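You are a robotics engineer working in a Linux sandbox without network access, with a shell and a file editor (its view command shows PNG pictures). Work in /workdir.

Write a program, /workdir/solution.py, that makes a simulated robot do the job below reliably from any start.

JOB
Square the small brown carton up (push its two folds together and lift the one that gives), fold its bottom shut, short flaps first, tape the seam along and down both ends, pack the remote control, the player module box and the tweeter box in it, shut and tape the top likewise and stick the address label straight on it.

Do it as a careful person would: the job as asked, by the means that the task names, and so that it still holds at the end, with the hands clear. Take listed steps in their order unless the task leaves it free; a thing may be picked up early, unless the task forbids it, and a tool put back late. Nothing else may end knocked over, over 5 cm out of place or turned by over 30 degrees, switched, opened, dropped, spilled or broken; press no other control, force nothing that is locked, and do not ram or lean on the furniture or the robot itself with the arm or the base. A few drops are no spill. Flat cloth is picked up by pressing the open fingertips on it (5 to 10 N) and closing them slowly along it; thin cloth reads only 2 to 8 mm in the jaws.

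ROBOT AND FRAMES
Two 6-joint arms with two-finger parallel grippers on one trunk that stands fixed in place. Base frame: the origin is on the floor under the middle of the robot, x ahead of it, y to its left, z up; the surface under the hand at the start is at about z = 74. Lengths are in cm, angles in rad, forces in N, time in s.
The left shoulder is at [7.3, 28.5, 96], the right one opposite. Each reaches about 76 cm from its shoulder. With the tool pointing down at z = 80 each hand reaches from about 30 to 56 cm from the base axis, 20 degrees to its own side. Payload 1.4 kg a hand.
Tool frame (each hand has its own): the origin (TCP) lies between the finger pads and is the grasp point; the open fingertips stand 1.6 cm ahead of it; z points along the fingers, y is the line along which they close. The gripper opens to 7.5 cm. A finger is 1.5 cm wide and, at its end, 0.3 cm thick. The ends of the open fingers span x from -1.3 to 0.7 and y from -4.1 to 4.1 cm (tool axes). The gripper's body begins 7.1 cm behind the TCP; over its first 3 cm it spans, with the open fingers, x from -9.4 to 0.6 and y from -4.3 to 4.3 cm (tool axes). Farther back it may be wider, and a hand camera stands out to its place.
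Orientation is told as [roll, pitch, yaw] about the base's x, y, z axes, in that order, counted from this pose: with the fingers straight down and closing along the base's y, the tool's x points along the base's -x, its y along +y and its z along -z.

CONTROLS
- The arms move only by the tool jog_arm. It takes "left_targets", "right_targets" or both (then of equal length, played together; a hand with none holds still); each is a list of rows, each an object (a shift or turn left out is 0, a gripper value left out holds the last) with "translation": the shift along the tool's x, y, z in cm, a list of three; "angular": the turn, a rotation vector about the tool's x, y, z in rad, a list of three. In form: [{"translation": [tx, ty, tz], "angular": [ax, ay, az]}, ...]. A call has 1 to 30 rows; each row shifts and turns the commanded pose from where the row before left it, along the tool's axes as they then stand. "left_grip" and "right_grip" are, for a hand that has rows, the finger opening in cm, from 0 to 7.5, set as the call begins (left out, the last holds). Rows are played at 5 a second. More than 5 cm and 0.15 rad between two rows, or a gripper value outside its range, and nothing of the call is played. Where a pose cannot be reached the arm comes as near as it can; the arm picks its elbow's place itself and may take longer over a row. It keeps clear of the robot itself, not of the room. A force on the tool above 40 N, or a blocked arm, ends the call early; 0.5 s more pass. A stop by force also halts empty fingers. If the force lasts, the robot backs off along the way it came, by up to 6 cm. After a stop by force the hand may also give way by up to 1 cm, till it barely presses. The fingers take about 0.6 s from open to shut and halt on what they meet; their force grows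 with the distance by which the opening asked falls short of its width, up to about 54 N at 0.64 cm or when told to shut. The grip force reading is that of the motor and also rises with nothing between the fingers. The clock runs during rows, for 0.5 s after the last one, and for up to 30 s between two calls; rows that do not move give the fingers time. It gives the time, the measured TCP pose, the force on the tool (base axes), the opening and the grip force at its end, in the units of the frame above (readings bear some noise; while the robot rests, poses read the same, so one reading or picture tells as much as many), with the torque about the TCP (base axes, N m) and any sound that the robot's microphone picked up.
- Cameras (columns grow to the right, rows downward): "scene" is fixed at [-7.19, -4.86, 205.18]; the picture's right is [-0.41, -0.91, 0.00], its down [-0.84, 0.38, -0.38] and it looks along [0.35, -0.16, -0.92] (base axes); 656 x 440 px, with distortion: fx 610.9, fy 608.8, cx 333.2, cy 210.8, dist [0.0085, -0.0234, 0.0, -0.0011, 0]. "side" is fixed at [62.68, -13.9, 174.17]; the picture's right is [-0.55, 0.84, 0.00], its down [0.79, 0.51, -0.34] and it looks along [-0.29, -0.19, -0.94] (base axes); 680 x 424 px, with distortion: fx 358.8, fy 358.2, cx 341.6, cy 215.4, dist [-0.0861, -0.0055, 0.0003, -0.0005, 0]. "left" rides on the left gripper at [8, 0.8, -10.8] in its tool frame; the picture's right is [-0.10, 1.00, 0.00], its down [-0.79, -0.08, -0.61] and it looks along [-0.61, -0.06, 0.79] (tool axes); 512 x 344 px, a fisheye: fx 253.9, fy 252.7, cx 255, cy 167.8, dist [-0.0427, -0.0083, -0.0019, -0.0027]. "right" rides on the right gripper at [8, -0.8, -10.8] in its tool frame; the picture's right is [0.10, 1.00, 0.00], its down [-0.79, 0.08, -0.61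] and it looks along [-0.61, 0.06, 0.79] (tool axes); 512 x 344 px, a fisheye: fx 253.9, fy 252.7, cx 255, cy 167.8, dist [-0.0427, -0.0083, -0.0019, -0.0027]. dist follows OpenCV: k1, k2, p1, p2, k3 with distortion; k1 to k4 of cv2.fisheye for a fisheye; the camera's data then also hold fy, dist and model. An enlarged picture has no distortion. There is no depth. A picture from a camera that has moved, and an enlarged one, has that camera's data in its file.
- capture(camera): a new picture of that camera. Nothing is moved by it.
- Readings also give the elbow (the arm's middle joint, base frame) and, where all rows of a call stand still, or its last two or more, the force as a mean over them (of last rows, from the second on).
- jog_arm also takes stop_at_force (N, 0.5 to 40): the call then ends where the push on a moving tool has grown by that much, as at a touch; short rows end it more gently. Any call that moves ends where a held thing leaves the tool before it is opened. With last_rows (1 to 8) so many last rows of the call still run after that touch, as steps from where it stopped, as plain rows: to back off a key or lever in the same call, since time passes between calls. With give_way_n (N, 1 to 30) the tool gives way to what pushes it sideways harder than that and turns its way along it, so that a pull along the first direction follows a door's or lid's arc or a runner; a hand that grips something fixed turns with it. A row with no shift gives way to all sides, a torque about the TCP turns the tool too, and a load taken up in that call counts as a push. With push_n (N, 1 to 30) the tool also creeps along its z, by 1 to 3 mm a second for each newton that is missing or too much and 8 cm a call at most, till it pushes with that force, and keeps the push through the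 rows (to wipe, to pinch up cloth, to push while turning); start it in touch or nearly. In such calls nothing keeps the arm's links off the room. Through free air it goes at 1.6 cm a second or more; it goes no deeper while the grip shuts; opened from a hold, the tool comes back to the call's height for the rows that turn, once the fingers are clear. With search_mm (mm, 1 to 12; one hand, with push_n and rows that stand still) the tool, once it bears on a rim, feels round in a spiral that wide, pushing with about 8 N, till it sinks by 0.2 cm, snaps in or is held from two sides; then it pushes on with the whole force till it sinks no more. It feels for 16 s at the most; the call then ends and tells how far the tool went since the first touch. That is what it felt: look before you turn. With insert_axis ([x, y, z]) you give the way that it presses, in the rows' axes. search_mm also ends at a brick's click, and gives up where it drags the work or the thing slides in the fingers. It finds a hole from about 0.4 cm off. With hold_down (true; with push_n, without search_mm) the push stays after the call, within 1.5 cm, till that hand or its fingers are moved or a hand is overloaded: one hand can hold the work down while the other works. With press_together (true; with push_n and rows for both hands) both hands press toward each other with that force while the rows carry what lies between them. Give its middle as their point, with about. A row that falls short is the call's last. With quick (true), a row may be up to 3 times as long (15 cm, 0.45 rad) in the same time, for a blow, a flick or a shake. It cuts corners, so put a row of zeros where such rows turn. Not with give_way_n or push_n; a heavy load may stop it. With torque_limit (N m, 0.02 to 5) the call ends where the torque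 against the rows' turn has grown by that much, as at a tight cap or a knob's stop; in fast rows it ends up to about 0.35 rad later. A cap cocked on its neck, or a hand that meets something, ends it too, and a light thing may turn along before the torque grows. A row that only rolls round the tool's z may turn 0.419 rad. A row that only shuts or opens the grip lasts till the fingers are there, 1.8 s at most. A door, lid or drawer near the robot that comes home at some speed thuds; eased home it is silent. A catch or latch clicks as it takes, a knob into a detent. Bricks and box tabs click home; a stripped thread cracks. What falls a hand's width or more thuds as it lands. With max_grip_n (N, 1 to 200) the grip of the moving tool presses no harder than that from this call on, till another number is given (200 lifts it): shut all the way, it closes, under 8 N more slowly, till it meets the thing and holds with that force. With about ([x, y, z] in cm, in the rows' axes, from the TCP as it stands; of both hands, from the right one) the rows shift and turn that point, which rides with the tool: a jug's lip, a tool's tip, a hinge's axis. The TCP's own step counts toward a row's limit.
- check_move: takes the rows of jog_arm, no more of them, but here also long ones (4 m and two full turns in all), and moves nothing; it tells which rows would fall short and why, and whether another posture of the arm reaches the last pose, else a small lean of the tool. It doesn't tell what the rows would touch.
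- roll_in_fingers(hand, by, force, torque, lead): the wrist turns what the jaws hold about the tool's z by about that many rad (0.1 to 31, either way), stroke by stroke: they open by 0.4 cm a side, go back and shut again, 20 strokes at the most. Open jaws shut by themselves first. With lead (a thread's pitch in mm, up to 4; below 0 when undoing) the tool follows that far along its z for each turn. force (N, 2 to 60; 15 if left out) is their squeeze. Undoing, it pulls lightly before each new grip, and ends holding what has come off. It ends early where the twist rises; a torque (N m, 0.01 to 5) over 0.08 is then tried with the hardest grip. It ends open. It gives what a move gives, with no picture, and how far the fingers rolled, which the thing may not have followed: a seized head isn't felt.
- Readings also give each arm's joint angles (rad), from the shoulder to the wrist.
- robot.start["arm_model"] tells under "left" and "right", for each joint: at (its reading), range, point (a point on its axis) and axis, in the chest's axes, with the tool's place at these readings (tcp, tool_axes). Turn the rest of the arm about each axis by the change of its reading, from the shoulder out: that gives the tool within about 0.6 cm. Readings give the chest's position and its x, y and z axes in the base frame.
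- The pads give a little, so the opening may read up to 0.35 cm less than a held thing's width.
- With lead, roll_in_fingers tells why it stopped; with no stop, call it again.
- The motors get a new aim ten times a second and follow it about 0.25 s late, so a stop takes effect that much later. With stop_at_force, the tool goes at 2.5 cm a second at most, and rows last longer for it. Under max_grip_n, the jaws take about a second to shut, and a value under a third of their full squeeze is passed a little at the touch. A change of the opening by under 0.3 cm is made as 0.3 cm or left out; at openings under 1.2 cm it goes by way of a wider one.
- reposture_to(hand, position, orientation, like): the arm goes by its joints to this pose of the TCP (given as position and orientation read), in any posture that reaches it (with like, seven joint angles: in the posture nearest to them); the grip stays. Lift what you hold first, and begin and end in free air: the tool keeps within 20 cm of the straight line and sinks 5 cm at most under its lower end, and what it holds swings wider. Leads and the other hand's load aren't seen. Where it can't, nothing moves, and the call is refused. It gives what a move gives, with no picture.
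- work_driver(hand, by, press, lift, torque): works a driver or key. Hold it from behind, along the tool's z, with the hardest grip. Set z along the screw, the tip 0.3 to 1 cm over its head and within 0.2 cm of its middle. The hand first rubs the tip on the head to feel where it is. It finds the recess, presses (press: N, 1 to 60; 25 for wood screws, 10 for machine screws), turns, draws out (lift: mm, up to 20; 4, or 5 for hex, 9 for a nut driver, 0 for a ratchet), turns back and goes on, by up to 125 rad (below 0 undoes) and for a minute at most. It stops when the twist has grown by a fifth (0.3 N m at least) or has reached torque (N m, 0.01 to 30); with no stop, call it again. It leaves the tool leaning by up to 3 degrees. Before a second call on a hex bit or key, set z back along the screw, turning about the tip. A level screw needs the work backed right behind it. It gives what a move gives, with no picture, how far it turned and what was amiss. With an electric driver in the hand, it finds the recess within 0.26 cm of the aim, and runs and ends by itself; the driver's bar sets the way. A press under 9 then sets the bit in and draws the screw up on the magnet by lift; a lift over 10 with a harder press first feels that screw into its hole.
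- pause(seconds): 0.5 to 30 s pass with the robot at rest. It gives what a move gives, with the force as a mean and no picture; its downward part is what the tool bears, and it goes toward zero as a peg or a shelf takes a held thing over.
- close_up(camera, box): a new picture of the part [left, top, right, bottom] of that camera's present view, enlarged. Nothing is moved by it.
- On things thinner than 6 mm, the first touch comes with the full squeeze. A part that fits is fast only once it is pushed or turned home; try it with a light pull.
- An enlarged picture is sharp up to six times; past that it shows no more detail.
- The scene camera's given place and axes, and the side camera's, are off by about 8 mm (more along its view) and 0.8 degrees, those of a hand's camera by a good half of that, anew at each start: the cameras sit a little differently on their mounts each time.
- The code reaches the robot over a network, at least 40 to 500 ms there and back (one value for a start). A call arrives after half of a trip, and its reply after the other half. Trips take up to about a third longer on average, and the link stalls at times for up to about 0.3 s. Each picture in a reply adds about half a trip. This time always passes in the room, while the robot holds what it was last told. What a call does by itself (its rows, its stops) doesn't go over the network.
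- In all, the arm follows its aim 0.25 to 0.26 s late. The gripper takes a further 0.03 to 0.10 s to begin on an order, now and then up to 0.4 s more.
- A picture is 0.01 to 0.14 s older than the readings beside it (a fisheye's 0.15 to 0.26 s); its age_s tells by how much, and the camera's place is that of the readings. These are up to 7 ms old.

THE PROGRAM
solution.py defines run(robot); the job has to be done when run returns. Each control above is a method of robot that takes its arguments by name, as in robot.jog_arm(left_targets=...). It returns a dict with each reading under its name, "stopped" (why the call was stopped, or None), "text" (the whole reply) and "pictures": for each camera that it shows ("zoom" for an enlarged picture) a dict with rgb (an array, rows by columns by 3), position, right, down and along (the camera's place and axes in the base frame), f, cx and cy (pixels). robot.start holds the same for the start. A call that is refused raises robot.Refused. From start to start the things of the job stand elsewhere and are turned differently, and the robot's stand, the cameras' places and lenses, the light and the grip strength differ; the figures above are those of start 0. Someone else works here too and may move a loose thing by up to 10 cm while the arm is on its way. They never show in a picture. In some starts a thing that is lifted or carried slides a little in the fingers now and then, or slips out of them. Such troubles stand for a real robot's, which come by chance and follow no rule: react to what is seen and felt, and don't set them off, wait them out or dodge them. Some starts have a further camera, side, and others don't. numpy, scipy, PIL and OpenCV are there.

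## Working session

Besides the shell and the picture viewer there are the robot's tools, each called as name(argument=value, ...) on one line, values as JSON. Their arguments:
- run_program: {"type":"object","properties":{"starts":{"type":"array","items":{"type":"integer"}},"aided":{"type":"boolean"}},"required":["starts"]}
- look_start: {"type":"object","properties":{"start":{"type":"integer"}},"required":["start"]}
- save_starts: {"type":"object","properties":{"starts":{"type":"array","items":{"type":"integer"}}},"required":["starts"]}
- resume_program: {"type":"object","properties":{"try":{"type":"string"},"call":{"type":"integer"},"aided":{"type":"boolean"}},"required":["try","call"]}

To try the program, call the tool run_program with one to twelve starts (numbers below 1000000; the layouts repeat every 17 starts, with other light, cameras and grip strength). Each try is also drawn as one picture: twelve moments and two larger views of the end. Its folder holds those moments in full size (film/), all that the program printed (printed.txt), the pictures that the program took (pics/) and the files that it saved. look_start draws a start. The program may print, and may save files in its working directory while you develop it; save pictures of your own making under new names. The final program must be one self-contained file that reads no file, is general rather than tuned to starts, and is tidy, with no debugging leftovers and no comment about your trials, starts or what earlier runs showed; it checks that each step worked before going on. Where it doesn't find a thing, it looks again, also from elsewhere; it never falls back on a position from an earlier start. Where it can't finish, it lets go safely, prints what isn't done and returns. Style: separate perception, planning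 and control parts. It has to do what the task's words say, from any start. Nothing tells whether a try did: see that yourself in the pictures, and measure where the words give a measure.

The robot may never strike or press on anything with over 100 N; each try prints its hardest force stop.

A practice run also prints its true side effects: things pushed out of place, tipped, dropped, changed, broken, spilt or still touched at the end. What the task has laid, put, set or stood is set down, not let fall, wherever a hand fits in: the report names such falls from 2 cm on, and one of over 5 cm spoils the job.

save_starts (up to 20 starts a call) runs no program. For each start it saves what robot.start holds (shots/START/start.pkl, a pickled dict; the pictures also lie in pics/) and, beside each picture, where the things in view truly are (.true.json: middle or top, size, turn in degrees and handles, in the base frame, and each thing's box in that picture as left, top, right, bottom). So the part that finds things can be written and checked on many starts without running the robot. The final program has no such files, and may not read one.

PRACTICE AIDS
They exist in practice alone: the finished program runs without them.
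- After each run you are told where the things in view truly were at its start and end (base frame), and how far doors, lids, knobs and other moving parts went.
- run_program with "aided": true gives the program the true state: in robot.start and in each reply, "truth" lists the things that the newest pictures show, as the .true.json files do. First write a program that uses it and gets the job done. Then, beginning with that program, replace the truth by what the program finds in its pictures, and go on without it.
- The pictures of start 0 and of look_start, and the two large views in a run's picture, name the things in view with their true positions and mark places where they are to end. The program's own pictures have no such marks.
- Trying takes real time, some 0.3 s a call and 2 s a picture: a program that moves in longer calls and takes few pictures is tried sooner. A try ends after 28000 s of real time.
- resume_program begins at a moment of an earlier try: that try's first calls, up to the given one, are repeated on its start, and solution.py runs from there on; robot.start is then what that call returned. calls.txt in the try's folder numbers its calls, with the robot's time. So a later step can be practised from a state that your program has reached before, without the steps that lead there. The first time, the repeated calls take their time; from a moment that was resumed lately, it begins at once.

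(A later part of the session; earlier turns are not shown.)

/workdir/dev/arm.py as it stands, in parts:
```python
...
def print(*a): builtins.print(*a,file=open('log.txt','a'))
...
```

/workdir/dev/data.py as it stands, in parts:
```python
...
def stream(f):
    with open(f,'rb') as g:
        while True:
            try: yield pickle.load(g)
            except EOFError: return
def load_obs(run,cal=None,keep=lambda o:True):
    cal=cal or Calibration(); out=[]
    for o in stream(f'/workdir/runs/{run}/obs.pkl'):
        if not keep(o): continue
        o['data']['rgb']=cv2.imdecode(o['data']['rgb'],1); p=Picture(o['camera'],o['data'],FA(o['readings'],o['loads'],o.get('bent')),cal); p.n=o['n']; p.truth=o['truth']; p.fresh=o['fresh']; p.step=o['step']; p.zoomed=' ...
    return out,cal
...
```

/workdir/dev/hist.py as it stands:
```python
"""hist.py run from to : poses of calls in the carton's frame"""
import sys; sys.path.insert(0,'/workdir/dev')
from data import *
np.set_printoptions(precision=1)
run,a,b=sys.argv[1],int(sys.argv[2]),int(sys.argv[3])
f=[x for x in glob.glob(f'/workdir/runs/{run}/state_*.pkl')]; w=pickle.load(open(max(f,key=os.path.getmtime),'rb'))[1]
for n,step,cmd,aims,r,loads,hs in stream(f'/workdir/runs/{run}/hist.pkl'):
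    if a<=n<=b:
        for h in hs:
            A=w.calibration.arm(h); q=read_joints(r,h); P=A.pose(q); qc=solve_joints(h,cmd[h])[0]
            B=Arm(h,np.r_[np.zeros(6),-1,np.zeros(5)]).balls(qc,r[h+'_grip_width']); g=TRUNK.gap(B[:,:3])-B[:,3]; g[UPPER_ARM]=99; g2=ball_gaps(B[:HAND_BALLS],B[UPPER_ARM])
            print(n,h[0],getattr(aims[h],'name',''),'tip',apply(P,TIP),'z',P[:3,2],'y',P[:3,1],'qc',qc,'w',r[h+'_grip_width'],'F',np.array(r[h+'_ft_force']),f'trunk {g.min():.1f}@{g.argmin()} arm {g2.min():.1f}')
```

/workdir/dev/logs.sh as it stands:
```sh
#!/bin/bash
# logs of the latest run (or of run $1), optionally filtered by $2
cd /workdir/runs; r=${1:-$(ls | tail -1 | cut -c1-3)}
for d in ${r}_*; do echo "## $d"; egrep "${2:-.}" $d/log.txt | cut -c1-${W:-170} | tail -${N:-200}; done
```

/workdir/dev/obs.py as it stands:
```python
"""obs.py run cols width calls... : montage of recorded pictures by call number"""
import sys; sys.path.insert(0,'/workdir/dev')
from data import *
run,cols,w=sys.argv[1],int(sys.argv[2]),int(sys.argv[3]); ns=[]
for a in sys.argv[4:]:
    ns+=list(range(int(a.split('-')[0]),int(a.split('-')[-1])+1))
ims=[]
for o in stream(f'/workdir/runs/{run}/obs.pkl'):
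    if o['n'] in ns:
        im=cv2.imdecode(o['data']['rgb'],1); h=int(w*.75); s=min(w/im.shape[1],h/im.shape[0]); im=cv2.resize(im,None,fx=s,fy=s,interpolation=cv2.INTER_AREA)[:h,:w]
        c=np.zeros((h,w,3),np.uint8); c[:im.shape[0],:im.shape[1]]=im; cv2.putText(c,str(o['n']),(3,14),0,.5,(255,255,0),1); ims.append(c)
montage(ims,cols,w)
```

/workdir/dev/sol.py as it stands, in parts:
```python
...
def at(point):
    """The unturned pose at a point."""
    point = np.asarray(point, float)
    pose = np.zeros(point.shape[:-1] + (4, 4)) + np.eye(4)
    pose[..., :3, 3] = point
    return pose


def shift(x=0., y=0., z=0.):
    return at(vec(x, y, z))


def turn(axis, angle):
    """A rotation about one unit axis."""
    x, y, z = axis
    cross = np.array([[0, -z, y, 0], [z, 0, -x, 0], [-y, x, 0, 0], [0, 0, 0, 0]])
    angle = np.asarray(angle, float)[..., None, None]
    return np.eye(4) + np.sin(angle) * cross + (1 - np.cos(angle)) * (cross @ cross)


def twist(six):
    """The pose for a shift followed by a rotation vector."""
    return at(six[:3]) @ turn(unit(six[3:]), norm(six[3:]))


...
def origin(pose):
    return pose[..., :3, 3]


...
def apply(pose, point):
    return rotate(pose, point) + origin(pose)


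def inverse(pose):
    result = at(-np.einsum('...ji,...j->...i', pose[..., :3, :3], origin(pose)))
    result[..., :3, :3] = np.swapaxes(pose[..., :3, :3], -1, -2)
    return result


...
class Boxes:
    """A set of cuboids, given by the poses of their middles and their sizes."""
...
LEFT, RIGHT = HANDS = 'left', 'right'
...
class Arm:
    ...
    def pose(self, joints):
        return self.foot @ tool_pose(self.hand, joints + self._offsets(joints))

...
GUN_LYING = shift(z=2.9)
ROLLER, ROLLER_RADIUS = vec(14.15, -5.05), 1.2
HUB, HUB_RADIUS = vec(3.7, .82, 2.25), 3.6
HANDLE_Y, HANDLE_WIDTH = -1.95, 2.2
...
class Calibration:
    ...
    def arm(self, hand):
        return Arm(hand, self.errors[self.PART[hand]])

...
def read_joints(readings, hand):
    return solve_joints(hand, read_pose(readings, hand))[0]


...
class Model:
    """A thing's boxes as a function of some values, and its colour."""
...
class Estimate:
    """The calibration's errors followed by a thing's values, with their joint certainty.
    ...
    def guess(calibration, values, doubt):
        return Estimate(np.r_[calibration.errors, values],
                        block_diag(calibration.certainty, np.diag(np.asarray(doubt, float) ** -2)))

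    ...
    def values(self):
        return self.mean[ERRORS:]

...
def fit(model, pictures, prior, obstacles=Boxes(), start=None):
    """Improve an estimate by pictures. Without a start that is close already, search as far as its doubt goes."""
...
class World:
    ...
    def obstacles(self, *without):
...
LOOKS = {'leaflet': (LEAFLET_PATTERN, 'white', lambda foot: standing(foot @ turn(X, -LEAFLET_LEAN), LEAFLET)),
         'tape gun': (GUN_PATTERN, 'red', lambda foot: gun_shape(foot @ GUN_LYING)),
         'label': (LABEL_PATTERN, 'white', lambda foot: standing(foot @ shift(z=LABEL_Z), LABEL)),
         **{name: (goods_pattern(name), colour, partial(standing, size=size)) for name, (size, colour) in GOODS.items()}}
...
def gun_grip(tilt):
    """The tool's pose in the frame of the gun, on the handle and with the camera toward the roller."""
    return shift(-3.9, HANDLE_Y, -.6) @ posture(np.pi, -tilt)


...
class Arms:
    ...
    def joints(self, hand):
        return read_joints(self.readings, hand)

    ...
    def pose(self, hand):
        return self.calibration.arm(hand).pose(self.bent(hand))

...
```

run_program(starts=[7,16,2,4], aided=true)

```text
start 7: the program ran to its end; ended at 146 s after 147 calls; force stops 0; side effects: none; picture: runs/061_start7/film.png
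truly, at the start (base frame, cm): small brown carton middle [23.8, -21.7, 74.2], turned -123.0 degrees; remote control middle [48.5, -17.2, 74.9], turned -143.0 degrees; small brown carton inside top [20.3, -19.4, 81.3], turned -123.0 degrees; player module box middle [49.4, 7.7, 75.4], turned -43.0 degrees; tweeter box middle [33.3, -6.3, 75.8], turned 35.0 degrees; address label middle [52.7, -6.1, 81.5], turned -136.0 degrees; small brown carton left top flap middle [32.2, -23.6, 74.8], turned to 0.0 degrees (shut 90.0, open 0.0); small brown carton front top flap middle [30.9, -26.3, 74.2], turned to 0.0 degrees (shut 90.0, open 0.0); carton leaflet middle [50.6, -45.7, 87.3], turned -127.0 degrees; small brown carton left wall middle [25.5, -19.2, 74.8], turned to 2.0 degrees (shut 90.0, open 0.0); small brown carton back top flap middle [23.2, -38.0, 75.1], turned to 0.0 degrees (shut 90.0, open 0.0); small brown carton left bottom flap middle [18.8, -14.9, 74.8], turned to 0.0 degrees (shut 90.0, open 0.0); small brown carton front bottom flap middle [16.8, -17.2, 74.2], turned to 0.0 degrees (shut 90.0, open 0.0); small brown carton back wall middle [16.2, -33.5, 75.1], turned to 178.0 degrees (shut 90.0, open 0.0); label feeder middle [55.0, -8.5, 77.7], turned -136.0 degrees; small brown carton back bottom flap middle [9.2, -28.9, 75.1], turned to 0.0 degrees (shut 90.0, open 0.0)
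truly, at the end (base frame, cm): small brown carton middle [23.8, -21.7, 74.2], turned -123.0 degrees; remote control middle [48.5, -17.2, 74.9], turned -143.0 degrees; small brown carton inside top [20.3, -19.4, 81.3], turned -123.0 degrees; player module box middle [49.4, 7.7, 75.4], turned -43.0 degrees; tweeter box middle [33.3, -6.3, 75.8], turned 35.0 degrees; address label middle [52.7, -6.1, 81.5], turned -136.0 degrees; red tape gun middle [0.8, -53.2, 76.9], turned -28.0 degrees; small brown carton right wall middle [14.5, -36.0, 74.4], turned to 2.0 degrees (shut 90.0, open 0.0); small brown carton left wall middle [25.5, -19.2, 74.8], turned to 2.0 degrees (shut 90.0, open 0.0); label feeder middle [55.0, -8.5, 77.7], turned -136.0 degrees; small brown carton left bottom flap middle [18.8, -14.9, 74.8], turned to 0.0 degrees (shut 90.0, open 0.0); small brown carton back bottom flap middle [9.2, -28.9, 75.1], turned to 0.0 degrees (shut 90.0, open 0.0); small brown carton back wall middle [16.2, -33.5, 75.1], turned to 178.0 degrees (shut 90.0, open 0.0); small brown carton left top flap middle [32.2, -23.6, 74.8], turned to 0.0 degrees (shut 90.0, open 0.0); small brown carton right top flap middle [21.2, -40.3, 74.4], turned to -0.0 degrees (shut 90.0, open 0.0); small brown carton front bottom flap middle [16.8, -17.2, 74.2], turned to 0.0 degrees (shut 90.0, open 0.0)
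truly, parts that move: small brown carton left top flap turns from 90 (shut) to 0 (open) degrees: 0 at the start, 0 to 0 on the way, 0 at the end; small brown carton front top flap turns from 90 (shut) to 0 (open) degrees: 0 at the start, 0 to 0 on the way, 0 at the end; small brown carton left wall turns from 90 (shut) to 0 (open) degrees: 2 at the start, 2 to 2 on the way, 2 at the end; small brown carton back top flap turns from 90 (shut) to 0 (open) degrees: 0 at the start, 0 to 0 on the way, 0 at the end; small brown carton left bottom flap turns from 90 (shut) to 0 (open) degrees: 0 at the start, 0 to 0 on the way, 0 at the end; small brown carton front bottom flap turns from 90 (shut) to 0 (open) degrees: 0 at the start, 0 to 0 on the way, 0 at the end; small brown carton back wall turns from 90 (shut) to 0 (open) degrees: 178 at the start, 178 to 178 on the way, 178 at the end; small brown carton back bottom flap turns from 90 (shut) to 0 (open) degrees: 0 at the start, 0 to 0 on the way, 0 at the end

start 16: the program ran to its end; ended at 208 s after 198 calls; force stops 0; side effects: none; picture: runs/061_start16/film.png
truly, at the start (base frame, cm): small brown carton middle [37.8, -23.3, 74.2], turned -136.0 degrees; remote control middle [40.1, -1.9, 74.9], turned 40.0 degrees; small brown carton inside top [34.9, -20.3, 81.3], turned -136.0 degrees; player module box middle [53.9, 10.1, 75.4], turned 80.0 degrees; tweeter box middle [48.0, 0.9, 75.8], turned 153.0 degrees; address label middle [60.7, -3.6, 81.5], turned -117.0 degrees; small brown carton left top flap middle [45.5, -26.9, 74.8], turned to 0.0 degrees (shut 90.0, open 0.0); small brown carton front top flap middle [43.6, -29.3, 74.2], turned to 0.0 degrees (shut 90.0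, open 0.0); small brown carton left wall middle [39.9, -21.2, 74.8], turned to 2.0 degrees (shut 90.0, open 0.0); carton leaflet middle [51.7, -44.9, 87.3], turned -139.0 degrees; small brown carton back top flap middle [33.6, -39.1, 75.1], turned to 0.0 degrees (shut 90.0, open 0.0); small brown carton back wall middle [27.8, -33.1, 75.1], turned to 178.0 degrees (shut 90.0, open 0.0); small brown carton left bottom flap middle [34.4, -15.5, 74.8], turned to 0.0 degrees (shut 90.0, open 0.0); small brown carton front bottom flap middle [31.9, -17.3, 74.2], turned to 0.0 degrees (shut 90.0, open 0.0); small brown carton back bottom flap middle [21.9, -27.1, 75.1], turned to 0.0 degrees (shut 90.0, open 0.0); small brown carton right bottom flap middle [20.0, -29.5, 74.4], turned to -0.0 degrees (shut 90.0, open 0.0)
truly, at the end (base frame, cm): small brown carton middle [37.8, -23.3, 74.2], turned -136.0 degrees; remote control middle [40.1, -1.9, 74.9], turned 40.0 degrees; small brown carton inside top [34.9, -20.3, 81.3], turned -136.0 degrees; player module box middle [53.9, 10.1, 75.4], turned 80.0 degrees; tweeter box middle [48.0, 0.9, 75.8], turned 153.0 degrees; address label middle [60.7, -3.6, 81.5], turned -117.0 degrees; red tape gun middle [6.4, -50.1, 76.9], turned -11.0 degrees; cone driver middle [-14.1, -71.0, 75.8], turned -135.0 degrees; rubber seal middle [-20.4, -64.6, 74.4], turned -135.0 degrees; label feeder middle [63.6, -5.1, 77.7], turned -117.0 degrees; filter board middle [-26.0, -58.2, 75.0], turned -135.0 degrees; small brown carton right wall middle [25.6, -35.2, 74.4], turned to 2.0 degrees (shut 90.0, open 0.0); cone driver middle [-11.6, -79.9, 75.8], turned -135.0 degrees; small brown carton right top flap middle [31.2, -40.9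, 74.4], turned to -0.0 degrees (shut 90.0, open 0.0); small brown carton back bottom flap middle [21.9, -27.1, 75.1], turned to 0.0 degrees (shut 90.0, open 0.0); small brown carton back wall middle [27.8, -33.1, 75.1], turned to 178.0 degrees (shut 90.0, open 0.0)
truly, parts that move: small brown carton left top flap turns from 90 (shut) to 0 (open) degrees: 0 at the start, 0 to 0 on the way, 0 at the end; small brown carton front top flap turns from 90 (shut) to 0 (open) degrees: 0 at the start, 0 to 0 on the way, 0 at the end; small brown carton left wall turns from 90 (shut) to 0 (open) degrees: 2 at the start, 2 to 2 on the way, 2 at the end; small brown carton back top flap turns from 90 (shut) to 0 (open) degrees: 0 at the start, 0 to 0 on the way, 0 at the end; small brown carton back wall turns from 90 (shut) to 0 (open) degrees: 178 at the start, 178 to 178 on the way, 178 at the end; small brown carton left bottom flap turns from 90 (shut) to 0 (open) degrees: 0 at the start, 0 to 0 on the way, 0 at the end; small brown carton front bottom flap turns from 90 (shut) to 0 (open) degrees: 0 at the start, 0 to 0 on the way, 0 at the end; small brown carton back bottom flap turns from 90 (shut) to 0 (open) degrees: 0 at the start, 0 to 0 on the way, 0 at the end

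start 2: the program ran to its end; ended at 150 s after 148 calls; force stops 0; side effects: none; picture: runs/061_start2/film.png
truly, at the start (base frame, cm): small brown carton middle [25.4, 3.5, 74.2], turned -82.0 degrees; remote control middle [48.9, 15.4, 74.9], turned 88.0 degrees; small brown carton inside top [21.2, 2.8, 81.3], turned -82.0 degrees; player module box middle [38.6, 40.5, 75.4], turned 109.0 degrees; tweeter box middle [31.4, 21.9, 75.8], turned 38.0 degrees; address label middle [48.4, 37.5, 81.5], turned -86.0 degrees; small brown carton left wall middle [25.0, 6.4, 74.8], turned to 2.0 degrees (shut 90.0, open 0.0); small brown carton left top flap middle [32.9, 7.6, 74.8], turned to 0.0 degrees (shut 90.0, open 0.0); small brown carton front top flap middle [33.7, 4.7, 74.2], turned to 0.0 degrees (shut 90.0, open 0.0); small brown carton left bottom flap middle [17.1, 5.3, 74.8], turned to 0.0 degrees (shut 90.0, open 0.0); small brown carton front bottom flap middle [17.1, 2.2, 74.2], turned to 0.0 degrees (shut 90.0, open 0.0); small brown carton back wall middle [27.4, -10.4, 75.1], turned to 178.0 degrees (shut 90.0, open 0.0); small brown carton back top flap middle [35.7, -9.2, 75.1], turned to 0.0 degrees (shut 90.0, open 0.0); small brown carton back bottom flap middle [19.2, -11.6, 75.1], turned to 0.0 degrees (shut 90.0, open 0.0); label feeder middle [51.7, 37.7, 77.7], turned -86.0 degrees; red tape gun middle [35.4, -36.9, 76.9], turned 6.0 degrees
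truly, at the end (base frame, cm): small brown carton middle [25.4, 3.5, 74.2], turned -82.0 degrees; remote control middle [48.9, 15.4, 74.9], turned 88.0 degrees; small brown carton inside top [21.2, 2.8, 81.3], turned -82.0 degrees; player module box middle [38.6, 40.5, 75.4], turned 109.0 degrees; tweeter box middle [31.4, 21.9, 75.8], turned 38.0 degrees; address label middle [48.4, 37.5, 81.5], turned -86.0 degrees; red tape gun middle [31.6, -45.0, 76.9], turned 22.0 degrees; cone driver middle [31.6, -65.5, 75.8], turned -96.0 degrees; rubber seal middle [22.7, -64.5, 74.4], turned -96.0 degrees; small brown carton left top flap middle [32.9, 7.6, 74.8], turned to 0.0 degrees (shut 90.0, open 0.0); filter board middle [14.3, -63.0, 75.0], turned -96.0 degrees; small brown carton left wall middle [25.0, 6.4, 74.8], turned to 2.0 degrees (shut 90.0, open 0.0); small brown carton front top flap middle [33.7, 4.7, 74.2], turned to 0.0 degrees (shut 90.0, open 0.0); cone driver middle [39.1, -70.8, 75.8], turned -96.0 degrees; small brown carton left bottom flap middle [17.1, 5.3, 74.8], turned to 0.0 degrees (shut 90.0, open 0.0); cone driver middle [30.6, -74.4, 75.8], turned -96.0 degrees
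truly, parts that move: small brown carton left wall turns from 90 (shut) to 0 (open) degrees: 2 at the start, 2 to 2 on the way, 2 at the end; small brown carton left top flap turns from 90 (shut) to 0 (open) degrees: 0 at the start, 0 to 0 on the way, 0 at the end; small brown carton front top flap turns from 90 (shut) to 0 (open) degrees: 0 at the start, 0 to 0 on the way, 0 at the end; small brown carton left bottom flap turns from 90 (shut) to 0 (open) degrees: 0 at the start, 0 to 0 on the way, 0 at the end; small brown carton front bottom flap turns from 90 (shut) to 0 (open) degrees: 0 at the start, 0 to 0 on the way, 0 at the end; small brown carton back wall turns from 90 (shut) to 0 (open) degrees: 178 at the start, 178 to 178 on the way, 178 at the end; small brown carton back top flap turns from 90 (shut) to 0 (open) degrees: 0 at the start, 0 to 0 on the way, 0 at the end; small brown carton back bottom flap turns from 90 (shut) to 0 (open) degrees: 0 at the start, 0 to 0 on the way, 0 at the end

start 4: the program ran to its end; ended at 140 s after 154 calls; force stops 0; side effects: none; picture: runs/061_start4/film.png
truly, at the start (base frame, cm): small brown carton middle [39.6, -22.9, 74.2], turned -128.0 degrees; remote control middle [50.0, 3.1, 74.9], turned -156.0 degrees; small brown carton inside top [36.3, -20.4, 81.3], turned -128.0 degrees; player module box middle [59.2, 7.9, 75.4], turned -39.0 degrees; tweeter box middle [36.0, -0.9, 75.8], turned -93.0 degrees; address label middle [64.8, -4.7, 81.5], turned -103.0 degrees; small brown carton back bottom flap middle [24.5, -28.9, 75.1], turned to 0.0 degrees (shut 90.0, open 0.0); small brown carton back wall middle [31.1, -34.0, 75.1], turned to 178.0 degrees (shut 90.0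, open 0.0); small brown carton front bottom flap middle [33.0, -17.8, 74.2], turned to 0.0 degrees (shut 90.0, open 0.0); small brown carton left bottom flap middle [35.2, -15.7, 74.8], turned to 0.0 degrees (shut 90.0, open 0.0); small brown carton left wall middle [41.5, -20.6, 74.8], turned to 2.0 degrees (shut 90.0, open 0.0); small brown carton back top flap middle [37.8, -39.1, 75.1], turned to 0.0 degrees (shut 90.0, open 0.0); small brown carton front top flap middle [46.3, -28.1, 74.2], turned to 0.0 degrees (shut 90.0, open 0.0); small brown carton left top flap middle [47.8, -25.4, 74.8], turned to 0.0 degrees (shut 90.0, open 0.0); carton leaflet middle [58.2, -46.1, 87.3], turned -136.0 degrees; red tape gun middle [9.5, -55.9, 76.9], turned -15.0 degrees
truly, at the end (base frame, cm): small brown carton middle [39.6, -22.9, 74.2], turned -128.0 degrees; remote control middle [50.0, 3.1, 74.9], turned -156.0 degrees; small brown carton inside top [36.3, -20.4, 81.3], turned -128.0 degrees; player module box middle [59.2, 7.9, 75.4], turned -39.0 degrees; tweeter box middle [36.0, -0.9, 75.8], turned -93.0 degrees; address label middle [64.8, -4.7, 81.5], turned -103.0 degrees; red tape gun middle [9.7, -55.6, 76.9], turned -14.0 degrees; cone driver middle [-10.1, -74.4, 75.8], turned -134.0 degrees; rubber seal middle [-16.6, -68.2, 74.4], turned -134.0 degrees; label feeder middle [68.0, -5.4, 77.7], turned -103.0 degrees; filter board middle [-22.4, -62.0, 75.0], turned -134.0 degrees; cone driver middle [-7.4, -83.2, 75.8], turned -134.0 degrees; small brown carton right bottom flap middle [22.9, -31.5, 74.4], turned to -0.0 degrees (shut 90.0, open 0.0); small brown carton right wall middle [29.3, -36.4, 74.4], turned to 2.0 degrees (shut 90.0, open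 0.0); cone driver middle [-16.3, -80.9, 75.8], turned -134.0 degrees; small brown carton back bottom flap middle [24.5, -28.9, 75.1], turned to 0.0 degrees (shut 90.0, open 0.0)
truly, parts that move: small brown carton back bottom flap turns from 90 (shut) to 0 (open) degrees: 0 at the start, 0 to 0 on the way, 0 at the end; small brown carton back wall turns from 90 (shut) to 0 (open) degrees: 178 at the start, 178 to 178 on the way, 178 at the end; small brown carton front bottom flap turns from 90 (shut) to 0 (open) degrees: 0 at the start, 0 to 0 on the way, 0 at the end; small brown carton left bottom flap turns from 90 (shut) to 0 (open) degrees: 0 at the start, 0 to 0 on the way, 0 at the end; small brown carton left wall turns from 90 (shut) to 0 (open) degrees: 2 at the start, 2 to 2 on the way, 2 at the end; small brown carton back top flap turns from 90 (shut) to 0 (open) degrees: 0 at the start, 0 to 0 on the way, 0 at the end; small brown carton front top flap turns from 90 (shut) to 0 (open) degrees: 0 at the start, 0 to 0 on the way, 0 at the end; small brown carton left top flap turns from 90 (shut) to 0 (open) degrees: 0 at the start, 0 to 0 on the way, 0 at the end
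```

```bash
cd /workdir && dev/logs.sh
```

```text
## 061_start16
0 == survey t=0 cpu=1
27 == stand t=38 cpu=8
27 stand [5.2 -46.7 -0.5] [5.1 -51.6 -0.2]
34 width 2.74 27.90
48 width 2.74 27.10
62 width 2.74 27.60
69 == lifts t=89 cpu=10
80 width 2.18 56.50
85 held [-0.1 -0 0.1] [0.3 2.8 -0] [0.3 0.2 5]
90 held [-0.1 -0 0] [0.1 0.3 -0.1] [0.3 0.2 5.1]
106 width 2.18 56.10
111 held [0.5 0 -0.4] [0.2 -3.8 0.1] [-0.5 0.4 0.2]
116 held [0.1 0 -0.1] [0.1 -0.1 0.1] [-0.5 0.4 0.4]
132 width 2.18 56.00
137 held [0.2 0 -0.5] [0.1 -4.1 0.4] [-0.6 0.3 0.3]
142 held [-0 0 -0.2] [-0 -0.7 -0] [-0.6 0.4 0.4]
158 width 2.18 55.80
163 held [0.2 0 -0.3] [0.1 -2.2 0] [-0.5 0.4 0.4]
168 held [-0.1 0 -0.2] [0.1 -2.2 0.3] [-0.6 0.4 0.4]
184 width 2.18 55.80
189 held [0.3 0 -0.5] [0.2 -4.2 0] [-0.6 0.5 0.3]
194 held [-0 0 -0.1] [0 -0.5 0.1] [-0.6 0.4 0.4]
198 == end t=208 cpu=17
## 061_start2
0 == survey t=0 cpu=1
28 == stand t=38 cpu=8
28 stand [35.4 -37.2 0.1] [31.8 -46 0.4]
34 width 2.74 31.80
40 == lifts t=60 cpu=9
49 width 2.18 54.00
53 held [0.2 -0 -0.3] [-0.3 0 -0.3] [-0.2 -0.2 -0.2]
57 held [0 -0 -0.2] [-0.3 -1.4 0.2] [-0.2 -0.1 -0.1]
70 width 2.18 53.90
74 held [0.1 0 -0.1] [-0.5 -0.6 0.2] [-0.3 -0.1 -0.1]
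78 held [-0 -0 -0.1] [-0.4 -0.3 0.1] [-0.3 -0.2 0]
92 width 2.18 54.10
96 held [0.1 -0 -0] [-0.4 -0.1 0.4] [-0.3 -0.2 -0.1]
100 held [0 -0 -0.1] [-0.4 -0.9 0.2] [-0.3 -0.2 -0]
114 width 2.18 53.60
118 held [0.1 0 -0.3] [-0.4 -0.7 0.3] [-0.2 -0.2 -0.1]
122 held [0 -0 -0.1] [-0.3 -0.8 0.1] [-0.2 -0.2 -0]
136 width 2.18 53.20
140 held [0.3 -0 -0.3] [-0.5 -1.3 0.5] [-0.3 -0.2 -0]
144 held [0 -0 -0.2] [-0.5 -0.2 0.1] [-0.3 -0.2 0]
148 == end t=150 cpu=15
## 061_start4
0 == survey t=0 cpu=1
27 == stand t=37 cpu=8
27 stand [9.4 -56.2 -0.2] [9.4 -56.2 -0.2]
27 == lifts t=37 cpu=8
38 width 2.18 59.60
43 held [0.1 -0 -0] [0.3 -1.9 -0.5] [-0.3 -0.3 0.3]
48 held [0.1 -0 -0.1] [0.2 -0.8 0.2] [-0.3 -0.4 0.3]
63 width 2.18 59.80
68 held [-0.1 -0 -0.1] [0.2 -1.7 -0.2] [-0.2 -0.4 0.3]
73 held [-0 -0 -0.1] [0.2 -0.3 -0.2] [-0.3 -0.3 0.3]
88 width 2.18 60.10
93 held [0.1 -0 -0] [0.2 -0.8 -0.4] [-0.3 -0.4 0.3]
98 held [0 -0 -0] [-0 0.1 -0.2] [-0.3 -0.4 0.3]
114 width 2.18 60.20
119 held [0.2 -0 0] [0.1 -0.9 -0.4] [-0.4 -0.4 0.3]
124 held [0 -0 -0.1] [0.1 -0.9 0.1] [-0.3 -0.3 0.3]
140 width 2.18 59.80
145 held [0.2 -0 0] [0.2 -0.5 -0.6] [-0.2 -0.4 0.3]
150 held [0.1 -0 0] [0.1 0.4 -0.2] [-0.2 -0.3 0.3]
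154 == end t=140 cpu=15
## 061_start7
0 == survey t=0 cpu=1
27 == stand t=35 cpu=8
27 stand [-0.2 -46.9 -0.5] [-0.2 -54.9 -0.5]
33 width 0.00 3.90
39 == lifts t=54 cpu=9
48 width 2.19 50.70
52 held [-0 -0 -0.2] [-0.3 -2.9 -0.7] [-0.2 -0.9 0.1]
56 held [-0.1 -0 -0.1] [-0.4 -0.1 -0.1] [-0.1 -0.8 0.2]
70 width 2.19 51.00
74 held [-0.2 -0 -0.3] [-0.3 -2.9 -0.6] [-0.1 -1 0.1]
78 held [-0 -0 -0.1] [-0.3 -0.5 -0.1] [-0.2 -0.9 0.2]
92 width 2.19 50.80
96 held [-0.2 -0 -0.3] [-0.4 -3.2 -0.7] [-0.1 -0.9 0.2]
100 held [-0.1 -0 -0.1] [-0.4 -0.3 -0.1] [-0.1 -0.8 0.2]
114 width 2.19 50.50
118 held [-0.1 -0 -0.2] [-0.3 -5 -0.6] [-0.1 -1 0.1]
122 held [-0 -0 -0.1] [-0.2 -0.4 -0.3] [-0.1 -0.9 0.1]
135 width 2.19 51.60
139 held [-0.1 -0 -0.3] [-0.3 -2.8 -0.5] [-0.2 -1 0.1]
143 held [-0.1 -0 -0.1] [-0.3 -0.2 -0.1] [-0.2 -0.8 0.1]
147 == end t=146 cpu=14
```

```bash
cd /workdir && python3 - <<'E'
import sys; sys.path.insert(0,'/workdir/dev')
from data import *
for run,a,b in(('061_start16',28,95),('061_start7',28,40)):
  for n,T in stream(f'runs/{run}/truth.pkl'):
    if a<=n<=b and 'red tape gun' in T: t=T['red tape gun']; print(n,t['centre'],t['yaw'],t.get('size'),end=' | ')
  print()
E
python3 dev/hist.py 061_start16 33 35; python3 dev/hist.py 061_start7 32 34;  python3 dev/obs.py 061_start16 3 400 29-32 82-85
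```

```text
28 [5.5, -47.1, 76.9] -27.0 [30.7, 12.5, 5.8] | 33 [5.5, -47.1, 76.9] -27.0 [30.7, 12.5, 5.8] | 34 [5.5, -47.1, 76.9] -27.0 [30.7, 12.5, 5.8] | 35 [5.5, -49.5, 76.9] -14.0 [30.7, 12.5, 5.8] | 36 [6.3, -49.8, 76.9] -14.0 [30.7, 12.5, 5.8] | 37 [6.3, -49.8, 76.9] -14.0 [30.7, 12.5, 5.8] | 42 [6.3, -49.8, 76.9] -14.0 [30.7, 12.5, 5.8] | 47 [6.3, -49.8, 76.9] -14.0 [30.7, 12.5, 5.8] | 48 [6.2, -49.8, 76.9] -14.0 [30.7, 12.5, 5.8] | 49 [6.2, -49.9, 76.9] -14.0 [30.7, 12.5, 5.8] | 50 [6.8, -50.4, 76.9] -14.0 [30.7, 12.5, 5.8] | 51 [6.8, -50.4, 76.9] -14.0 [30.7, 12.5, 5.8] | 56 [6.8, -50.4, 76.9] -14.0 [30.7, 12.5, 5.8] | 61 [6.8, -50.4, 76.9] -14.0 [30.7, 12.5, 5.8] | 62 [6.8, -50.4, 76.9] -14.0 [30.7, 12.5, 5.8] | 63 [6.4, -50.6, 76.9] -14.0 [30.7, 12.5, 5.8] | 64 [5.6, -50.6, 76.9] -13.0 [30.7, 12.5, 5.8] | 65 [5.6, -50.6, 76.9] -13.0 [30.7, 12.5, 5.8] | 70 [5.6, -50.6, 76.9] -13.0 [30.7, 12.5, 5.8] | 75 [5.6, -50.6, 76.9] -13.0 [30.7, 12.5, 5.8] | 80 [5.7, -50.5, 76.9] -13.0 [30.7, 12.5, 5.8] | 81 [4.9, -50.7, 80.4] -14.0 [30.7, 12.5, 5.8] | 86 [4.9, -50.4, 80.3] -14.0 [30.7, 12.5, 5.8] | 91 [5.2, -50.9, 79.6] -14.0 [30.7, 12.5, 5.8] | 92 [6.0, -51.7, 76.9] -15.0 [30.7, 12.5, 5.8] | 93 [6.5, -52.4, 76.9] -15.0 [30.7, 12.5, 5.8] | 94 [6.5, -52.2, 76.9] -16.0 [30.7, 12.5, 5.8] | 95 [6.5, -52.2, 76.9] -16.0 [30.7, 12.5, 5.8] | 
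28 [-0.5, -46.5, 76.9] -30.0 [30.7, 12.5, 5.8] | 32 [-0.5, -46.5, 76.9] -30.0 [30.7, 12.5, 5.8] | 33 [-0.6, -46.6, 76.9] -31.0 [30.7, 12.5, 5.8] | 34 [-0.2, -53.3, 76.9] -31.0 [30.7, 12.5, 5.8] | 35 [0.3, -53.4, 76.9] -32.0 [30.7, 12.5, 5.8] | 36 [0.3, -53.4, 76.9] -32.0 [30.7, 12.5, 5.8] | 40 [0.3, -53.4, 76.9] -32.0 [30.7, 12.5, 5.8] | 
33 r lower tip [  8.8 -48.   79.7] z [ 0.  0. -1.] y [ 1.  -0.3  0. ] qc [-1.5  0.1  2.5  0.5 -0.   0.3] w 4.98 F [ 0.8  0.9 16.3] trunk 2.8@9 arm 8.0
34 r lower tip [  8.7 -47.9  79.7] z [-0.  0. -1.] y [ 1.  -0.3 -0. ] qc [-1.5  0.1  2.5  0.5 -0.   0.3] w 2.74 F [-0.8 -0.4 10.5] trunk 3.1@9 arm 8.0
35 r slide tip [  8.9 -49.6  79.7] z [-0.   0.1 -1. ] y [ 1.  -0.1 -0. ] qc [-1.5  0.2  2.3  0.6 -0.   0.1] w 2.74 F [-0.1  1.2  8.7] trunk 4.7@30 arm 8.8
32 r lower tip [  3.7 -47.4  79.3] z [ 0.  0. -1.] y [1. 0. 0.] qc [-1.8  0.1  2.5  0.4  0.  -0.3] w 5.0 F [-0.9 -0.5  8.2] trunk 3.9@30 arm 9.4
33 r lower tip [  4.  -47.   79.3] z [ 0.  0. -1.] y [1. 0. 0.] qc [-1.8  0.1  2.5  0.4  0.  -0.3] w 0.0 F [-0.9 -0.3  5.5] trunk 3.9@30 arm 9.4
34 r slide tip [  3.7 -53.7  79.4] z [ 0.   0.1 -1. ] y [1. 0. 0.] qc [-1.8  0.3  2.2  0.5  0.  -0.2] w 0.0 F [-0.8  5.8  3.2] trunk 6.0@30 arm 13.4
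```

View /workdir/tmp/a.png

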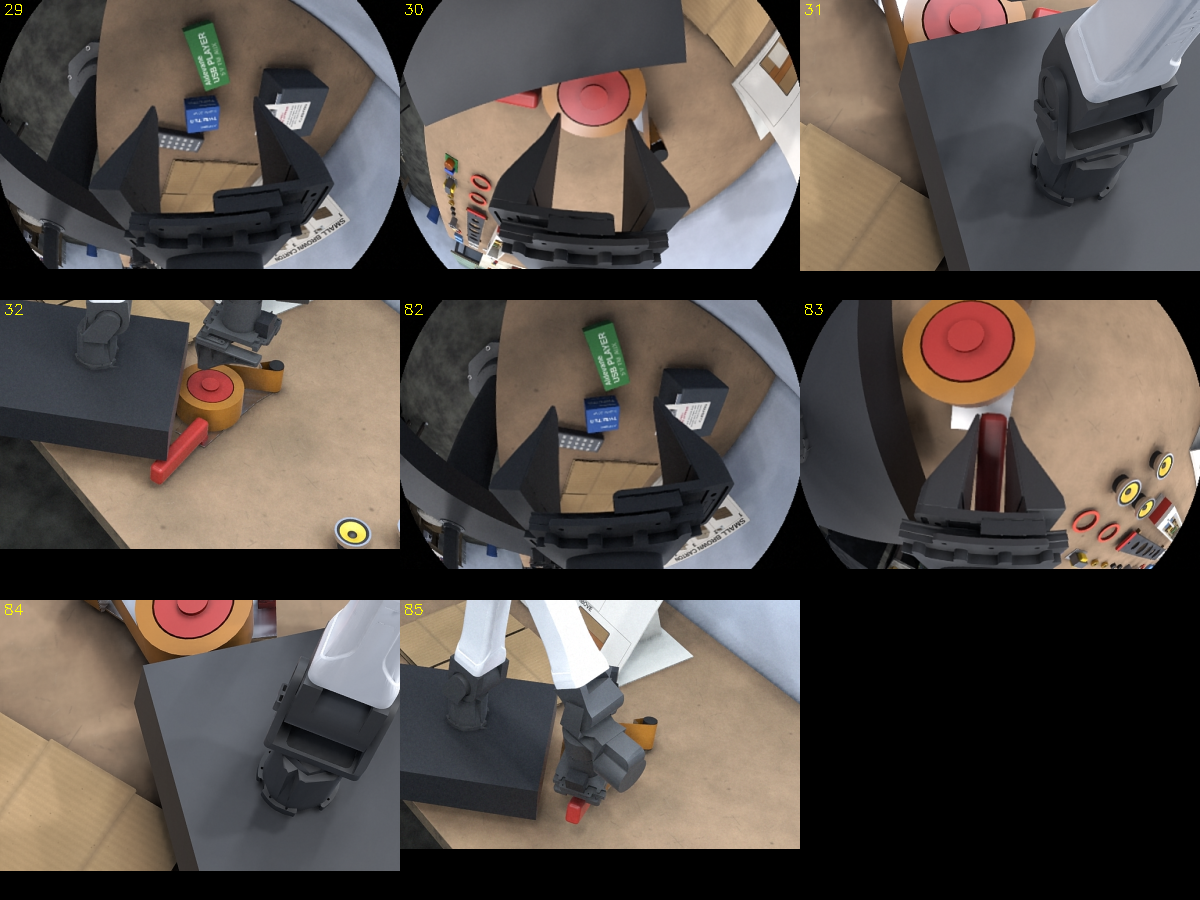

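```bash
cd /workdir && python3 dev/hist.py 061_start16 70 107 | cut -c1-150; python3 - <<'E'
import sys; sys.path.insert(0,'/workdir/dev')
from data import *
for n,step,cmd,aims,r,loads,hs in stream('runs/061_start16/hist.pkl'):
    if n in(28,33,35,37,70,75,81,107): print(n,r['right_position'],origin(cmd['right']),origin(aims['right'].pose),r['right_joint angles'],read_joints(r,RIGHT))
E
```

```text
70 r  tip [  1.1 -51.2  81.6] z [ 0.3 -0.1 -1. ] y [-0.2 -1.  -0. ] qc [-2.2  0.2  2.4  0.7 -0.3  1.1] w 5.04 F [ 1.   3.7 -0.2] trunk 1.3@15 arm 12.2
75 r lower tip [  0.9 -51.2  74.8] z [ 0.3 -0.1 -1. ] y [-0.2 -1.   0. ] qc [-2.2  0.4  2.5  0.4 -0.3  1.1] w 5.04 F [0.7 0.2 1.8] trunk 1.2@15 arm 11
80 r lower tip [  0.9 -51.2  74.9] z [ 0.3 -0.1 -1. ] y [-0.2 -1.   0. ] qc [-2.2  0.4  2.5  0.4 -0.3  1.1] w 2.18 F [0.2 0.5 2.2] trunk 1.5@16 arm 11
81 r lift tip [  1.5 -51.6  83.2] z [ 0.3 -0.1 -0.9] y [-0.2 -1.   0. ] qc [-2.2  0.1  2.4  0.8 -0.4  1.1] w 2.14 F [ 2.4  1.1 -4.6] trunk 3.6@15 arm 
86 r  tip [  1.6 -51.4  83.2] z [ 0.3 -0.1 -0.9] y [-0.2 -1.   0. ] qc [-2.2  0.1  2.4  0.8 -0.4  1.1] w 2.14 F [ 4.3  2.1 -1.8] trunk 3.6@15 arm 12.6
91 r  tip [  1.9 -51.8  82.5] z [ 0.3 -0.1 -1. ] y [-0.2 -1.   0. ] qc [-2.2  0.1  2.4  0.7 -0.3  1.2] w 2.14 F [-2.9 -1.4 -2.7] trunk 3.5@15 arm 12.0
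92 r set_down tip [  2.2 -52.3  78.3] z [ 0.3 -0.1 -0.9] y [-0.3 -1.   0. ] qc [-2.2  0.4  2.5  0.3 -0.2  1.2] w 2.16 F [-5.1  7.3 37.6] trunk 1.7@16 
93 r  tip [  0.5 -51.5  74.8] z [ 0.2 -0.1 -1. ] y [-0.2 -1.   0. ] qc [-2.2  0.4  2.5  0.3 -0.2  1.2] w 4.64 F [-1.8 -0.8  1.9] trunk 1.6@15 arm 10.8
94 r leave tip [  0.9 -51.1  81.4] z [ 0.2 -0.  -1. ] y [-0.2 -1.  -0. ] qc [-2.2  0.1  2.4  0.7 -0.2  1.2] w 4.64 F [-2.  -2.7 -2.9] trunk 2.3@15 arm
95 r  tip [  0.8 -51.1  81.4] z [ 0.3 -0.1 -1. ] y [-0.2 -1.  -0. ] qc [-2.2  0.2  2.4  0.7 -0.3  1.1] w 5.04 F [ 1.5 -0.1 -0.5] trunk 1.6@15 arm 12.3
100 r ready tip [  1.7 -52.5  81.5] z [ 0.3 -0.1 -1. ] y [-0.3 -1.  -0. ] qc [-2.2  0.2  2.4  0.7 -0.3  1.2] w 5.04 F [ 0.6  2.6 -2.1] trunk 2.6@15 ar
101 r lower tip [  1.7 -52.4  74.7] z [ 0.3 -0.1 -1. ] y [-0.3 -1.  -0. ] qc [-2.2  0.4  2.5  0.3 -0.3  1.2] w 5.04 F [-0.7  0.   3.8] trunk 2.2@15 ar
106 r lower tip [  1.7 -52.7  74.7] z [ 0.3 -0.1 -1. ] y [-0.3 -1.   0. ] qc [-2.2  0.4  2.5  0.3 -0.3  1.2] w 2.18 F [-0.6  0.4  1.5] trunk 2.5@16 ar
107 r lift tip [  1.8 -52.6  82.8] z [ 0.3 -0.1 -1. ] y [-0.3 -1.   0. ] qc [-2.2  0.1  2.4  0.7 -0.4  1.2] w 2.18 F [ 0.8  0.3 -4.9] trunk 4.7@16 arm
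28 [8.53, -48.03, 86.85] [  8.56 -48.03  86.53] [  9.   -47.32  86.75] [-1.524, -0.12, 0.0, 2.391, 0.833, 1.553, 0.323] [-1.52 -0.12  2.39  0.83 -0.02  0.32]
33 [8.45, -48.51, 81.18] [  8.26 -48.19  80.25] [  8.92 -47.62  80.75] [-1.531, 0.052, 0.0, 2.501, 0.557, 1.555, 0.337] [-1.53  0.05  2.5   0.56 -0.02  0.34]
35 [8.54, -50.24, 81.19] [  8.58 -52.11  80.55] [  8.93 -51.32  80.75] [-1.485, 0.195, 0.0, 2.351, 0.641, 1.553, 0.12] [-1.48  0.2   2.35  0.64 -0.02  0.12]
37 [8.76, -52.23, 85.56] [  8.62 -52.22  85.85] [  8.93 -51.32  85.75] [-1.478, 0.08, 0.0, 2.253, 0.777, 1.557, 0.106] [-1.48  0.08  2.25  0.78 -0.01  0.11]
70 [0.16, -51.89, 83.26] [  0.23 -51.7   83.19] [  0.97 -51.29  83.3 ] [-2.215, 0.159, 0.0, 2.382, 0.693, 1.286, 1.127] [-2.22  0.16  2.38  0.69 -0.28  1.13]
75 [-0.08, -51.83, 76.49] [  0.04 -51.69  76.19] [  0.82 -51.17  76.3 ] [-2.227, 0.398, 0.0, 2.461, 0.368, 1.283, 1.122] [-2.23  0.4   2.46  0.37 -0.29  1.12]
81 [0.46, -52.23, 84.89] [  0.9  -52.24  85.58] [  0.82 -51.17  84.3 ] [-2.227, 0.124, 0.0, 2.363, 0.749, 1.237, 1.119] [-2.23  0.12  2.36  0.75 -0.33  1.12]
107 [0.88, -53.27, 84.54] [  1.89 -53.79  85.68] [  1.66 -52.52  84.3 ] [-2.169, 0.122, 0.0, 2.361, 0.717, 1.272, 1.223] [-2.17  0.12  2.36  0.72 -0.3   1.22]
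```

```bash
cd /workdir && cat > tmp/h1.py <<'E'
import sys; sys.path.insert(0,'/workdir/dev')
from data import *
np.set_printoptions(precision=1)
for run,ns in (('061_start16',(85,111)),('061_start7',(52,)),('061_start2',(53,)),('061_start4',(43,)),('059_start13',(234,243))):
    w=pickle.load(open(f'runs/{run}/state_end.pkl','rb'))[1]; cal=w.calibration
    for n in ns:
        ps,_=load_obs(run,cal,lambda o:n-4<o['n']<=n and (o['n']>n-3 or o['camera'] in HANDS))
        tool=cal.arm(RIGHT).pose(ps[0].joints[RIGHT]); held=inverse(GUN_LYING@gun_grip(.3)); T=np.array(ps[-1].truth['red tape gun']['centre'])
        for p in ps: p.loads={}
        for dbt in([.5,.1,.4,.02,.12,.02],[2,.1,2.5,.02,.15,.02]):
            t=time.time(); e=fit(Model(lambda *s:LOOKS['tape gun'][2](tool@twist(np.array(s))@held),'red'),ps,Estimate.guess(cal,np.zeros(6),dbt),w.world.obstacles('tape gun'))
            print(run,n,''.join(p.camera[:2] for p in ps),'%.2f'%e.support,e.edges,e.values[:3],np.degrees(e.values[3:]),origin(tool@twist(e.values)@held@GUN_LYING)-T,'%.1fs'%(time.time()-t))
E
python3 tmp/h1.py
```

```text
061_start16 85 leriscsi 0.45 35 [-0.1 -0.   0.1] [ 0.3  2.8 -0. ] [0.3 0.2 5. ] 0.1s
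061_start16 85 leriscsi 0.72 50 [-1.9  0.   2.9] [  0.1 -17.3  -0.3] [-0.4  0.3  0.4] 0.1s
061_start16 111 leriscsi 0.77 32 [ 0.5  0.  -0.4] [ 0.2 -3.8  0.1] [-0.5  0.4  0.2] 0.1s
061_start16 111 leriscsi 0.73 34 [ 0.6  0.  -0.6] [ 0.1 -3.8  0.1] [-0.5  0.4  0.4] 0.1s
061_start7 52 riscsi 0.78 53 [-0.  -0.  -0.2] [-0.3 -2.9 -0.7] [-0.2 -0.9  0.1] 0.1s
061_start7 52 riscsi 0.77 53 [-0.1 -0.  -0.3] [-0.2 -2.9 -0.7] [-0.3 -0.9  0.1] 0.1s
061_start2 53 riscsi 0.78 84 [ 0.2 -0.  -0.3] [-0.3  0.  -0.3] [-0.2 -0.2 -0.2] 0.1s
061_start2 53 riscsi 0.78 87 [ 0.3 -0.  -0.7] [-0.5 -1.7 -0.1] [-0.2 -0.2  0.1] 0.1s
061_start4 43 leriscsi 0.77 82 [ 0.1 -0.  -0. ] [ 0.3 -1.9 -0.5] [-0.3 -0.3  0.3] 0.1s
061_start4 43 leriscsi 0.77 82 [ 0.1 -0.  -0. ] [ 0.3 -2.2 -0.4] [-0.2 -0.3  0.3] 0.1s
059_start13 234 leriscsi 0.69 85 [ 0.3  0.  -0.4] [ 0.1 -1.7  0.3] [-0.   0.2  0.2] 0.2s
059_start13 234 leriscsi 0.70 85 [ 0.3  0.  -0.5] [-0.  -2.2  0.3] [-0.1  0.2  0.3] 0.2s
059_start13 243 leriscsi 0.50 107 [-0.2 -0.  -0.5] [-0.1 -3.5  0.8] [-0.  -0.1 -0.2] 0.2s
059_start13 243 leriscsi 0.51 105 [-0.2 -0.  -0.7] [-0.2 -3.6  0.8] [-0.2 -0.1 -0.2] 0.2s
```

```bash
cd /workdir && sed -i "s/        for p in ps: p.loads={}/        for p in ps: p.loads={}\n        ps=[p for p in ps if p.camera==RIGHT]/" tmp/h1.py && python3 tmp/h1.py; python3 dev/obs.py 059_start13 2 512 240-241
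```

```text
061_start16 85 ri 0.29 25 [-0.1 -0.   0. ] [0.2 2.9 0. ] [0.3 0.2 5.1] 0.1s
061_start16 85 ri 0.81 29 [-2.2  0.   3.6] [ -0.1 -13.2  -0.2] [-0.4  0.3 -0.1] 0.1s
061_start16 111 ri 0.74 25 [ 0.4 -0.  -0.4] [ 0.  -3.6  0.2] [-0.6  0.4  0.2] 0.1s
061_start16 111 ri 0.73 27 [ 0.7 -0.  -0.7] [-0.2 -3.9  0.3] [-0.4  0.3  0.5] 0.1s
061_start7 52 ri 0.77 24 [ 0.1  0.  -0.4] [ 0.1 -2.6 -0.1] [-0.2 -1.   0.3] 0.1s
061_start7 52 ri 0.79 24 [ 0.   0.  -0.7] [-0.  -3.1 -0. ] [-0.3 -1.   0.5] 0.1s
061_start2 53 ri 0.77 25 [ 0.3 -0.  -0.5] [ 0.  -3.  -0.1] [-0.2 -0.1 -0.2] 0.1s
061_start2 53 ri 0.78 24 [ 0.4 -0.  -0.7] [-0.1 -3.4 -0.1] [-0.1 -0.1  0.1] 0.1s
061_start4 43 ri 0.79 23 [-0.1  0.  -0.5] [ 0.  -4.9  0.2] [-0.6 -0.3  0.5] 0.1s
061_start4 43 ri 0.79 24 [-0.2  0.  -0.8] [-0.2 -5.3  0.3] [-0.8 -0.3  0.7] 0.1s
059_start13 234 ri 0.83 24 [ 0.1  0.  -0.4] [ 0.1 -3.   0.3] [-0.3  0.3  0.1] 0.1s
059_start13 234 ri 0.84 24 [ 0.1  0.  -0.7] [-0.2 -3.5  0.3] [-0.3  0.3  0.3] 0.1s
059_start13 243 ri 0.60 23 [ 0.   0.  -0.1] [0.1 0.3 0.6] [-0.1 -0.1 -0.5] 0.1s
059_start13 243 ri 0.65 24 [ 0.1  0.  -1.2] [-0.1 -6.8  0.1] [-0.6 -0.1 -0.3] 0.1s
```

View /workdir/tmp/a.png

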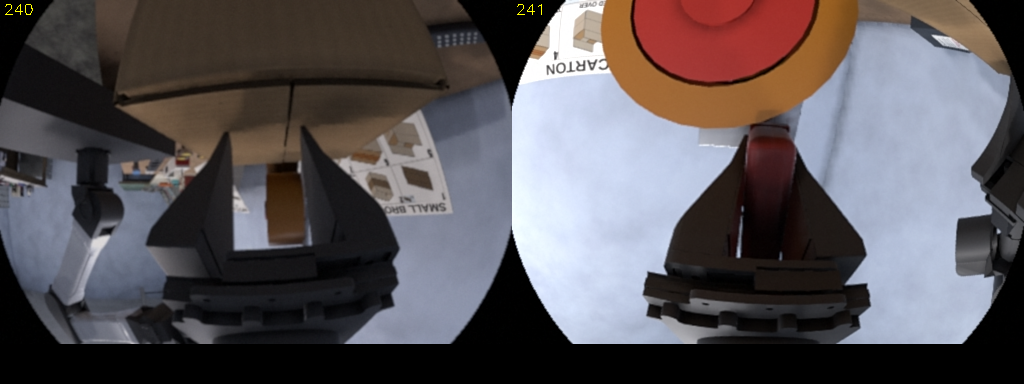

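```bash
cd /workdir && cat > tmp/h2.py <<'E'
import sys; sys.path.insert(0,'/workdir/dev')
from data import *
np.set_printoptions(precision=1)
def shape(pose,wd,top,R):
    hub = Boxes(pose @ at(HUB) @ turn(Z, np.arange(6) * np.pi / 6), [[2 * R, 1.93*R/3.6, .1]] * 6)
    return hub + Boxes(pose @ shift(-8.95, HANDLE_Y, top-1.4), [12.9, wd, 2.8])
C=[]
for run,n in (('061_start16',111),('061_start7',52),('061_start2',53),('061_start4',43),('059_start13',234),('059_start13',243)):
    w=pickle.load(open(f'runs/{run}/state_end.pkl','rb'))[1]; cal=w.calibration
    ps,_=load_obs(run,cal,lambda o:n-3<o['n']<=n and o['camera']==RIGHT); ps[0].loads={}; C.append((cal,ps))
held=inverse(gun_grip(.3))
for wd,top,R in product((2.1,2.25,2.4),(.85,),(3.6,3.68)):
    o=[]
    for cal,ps in C:
        tool=cal.arm(RIGHT).pose(ps[0].joints[RIGHT])
        e=fit(Model(lambda *s:shape(tool@twist(np.array(s))@held,wd,top,R),'red'),ps,Estimate.guess(cal,np.zeros(6),[.5,.1,.4,.02,.08,.02]))
        o.append(np.r_[e.support*10,e.values[[0,2]],np.degrees(e.values[4]),apply(inverse(held)@twist(e.values)@held,ROLLER)-ROLLER])
    print(wd,top,R,np.mean(o,0),np.std(o,0))
E
python3 tmp/h2.py
```

```text
2.1 0.85 3.6 [ 7.4  0.1 -0.4 -2.6  0.  -0.1 -0.4] [0.7 0.2 0.1 1.5 0.2 0.1 0.4]
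2.1 0.85 3.68 [ 7.2  0.1 -0.4 -4.1  0.  -0.  -0.9] [0.6 0.2 0.1 1.5 0.2 0.1 0.4]
2.25 0.85 3.6 [ 7.   0.1 -0.3 -1.9 -0.  -0.2 -0.3] [0.8 0.2 0.1 1.3 0.2 0.1 0.3]
2.25 0.85 3.68 [ 6.9  0.1 -0.3 -3.2  0.  -0.1 -0.7] [0.8 0.2 0.1 1.4 0.1 0.1 0.3]
2.4 0.85 3.6 [ 6.5  0.1 -0.3 -1.9 -0.  -0.2 -0.3] [0.7 0.2 0.1 1.4 0.2 0.1 0.3]
2.4 0.85 3.68 [ 6.5  0.1 -0.3 -3.1  0.  -0.1 -0.7] [0.6 0.2 0.1 1.5 0.1 0.1 0.3]
```

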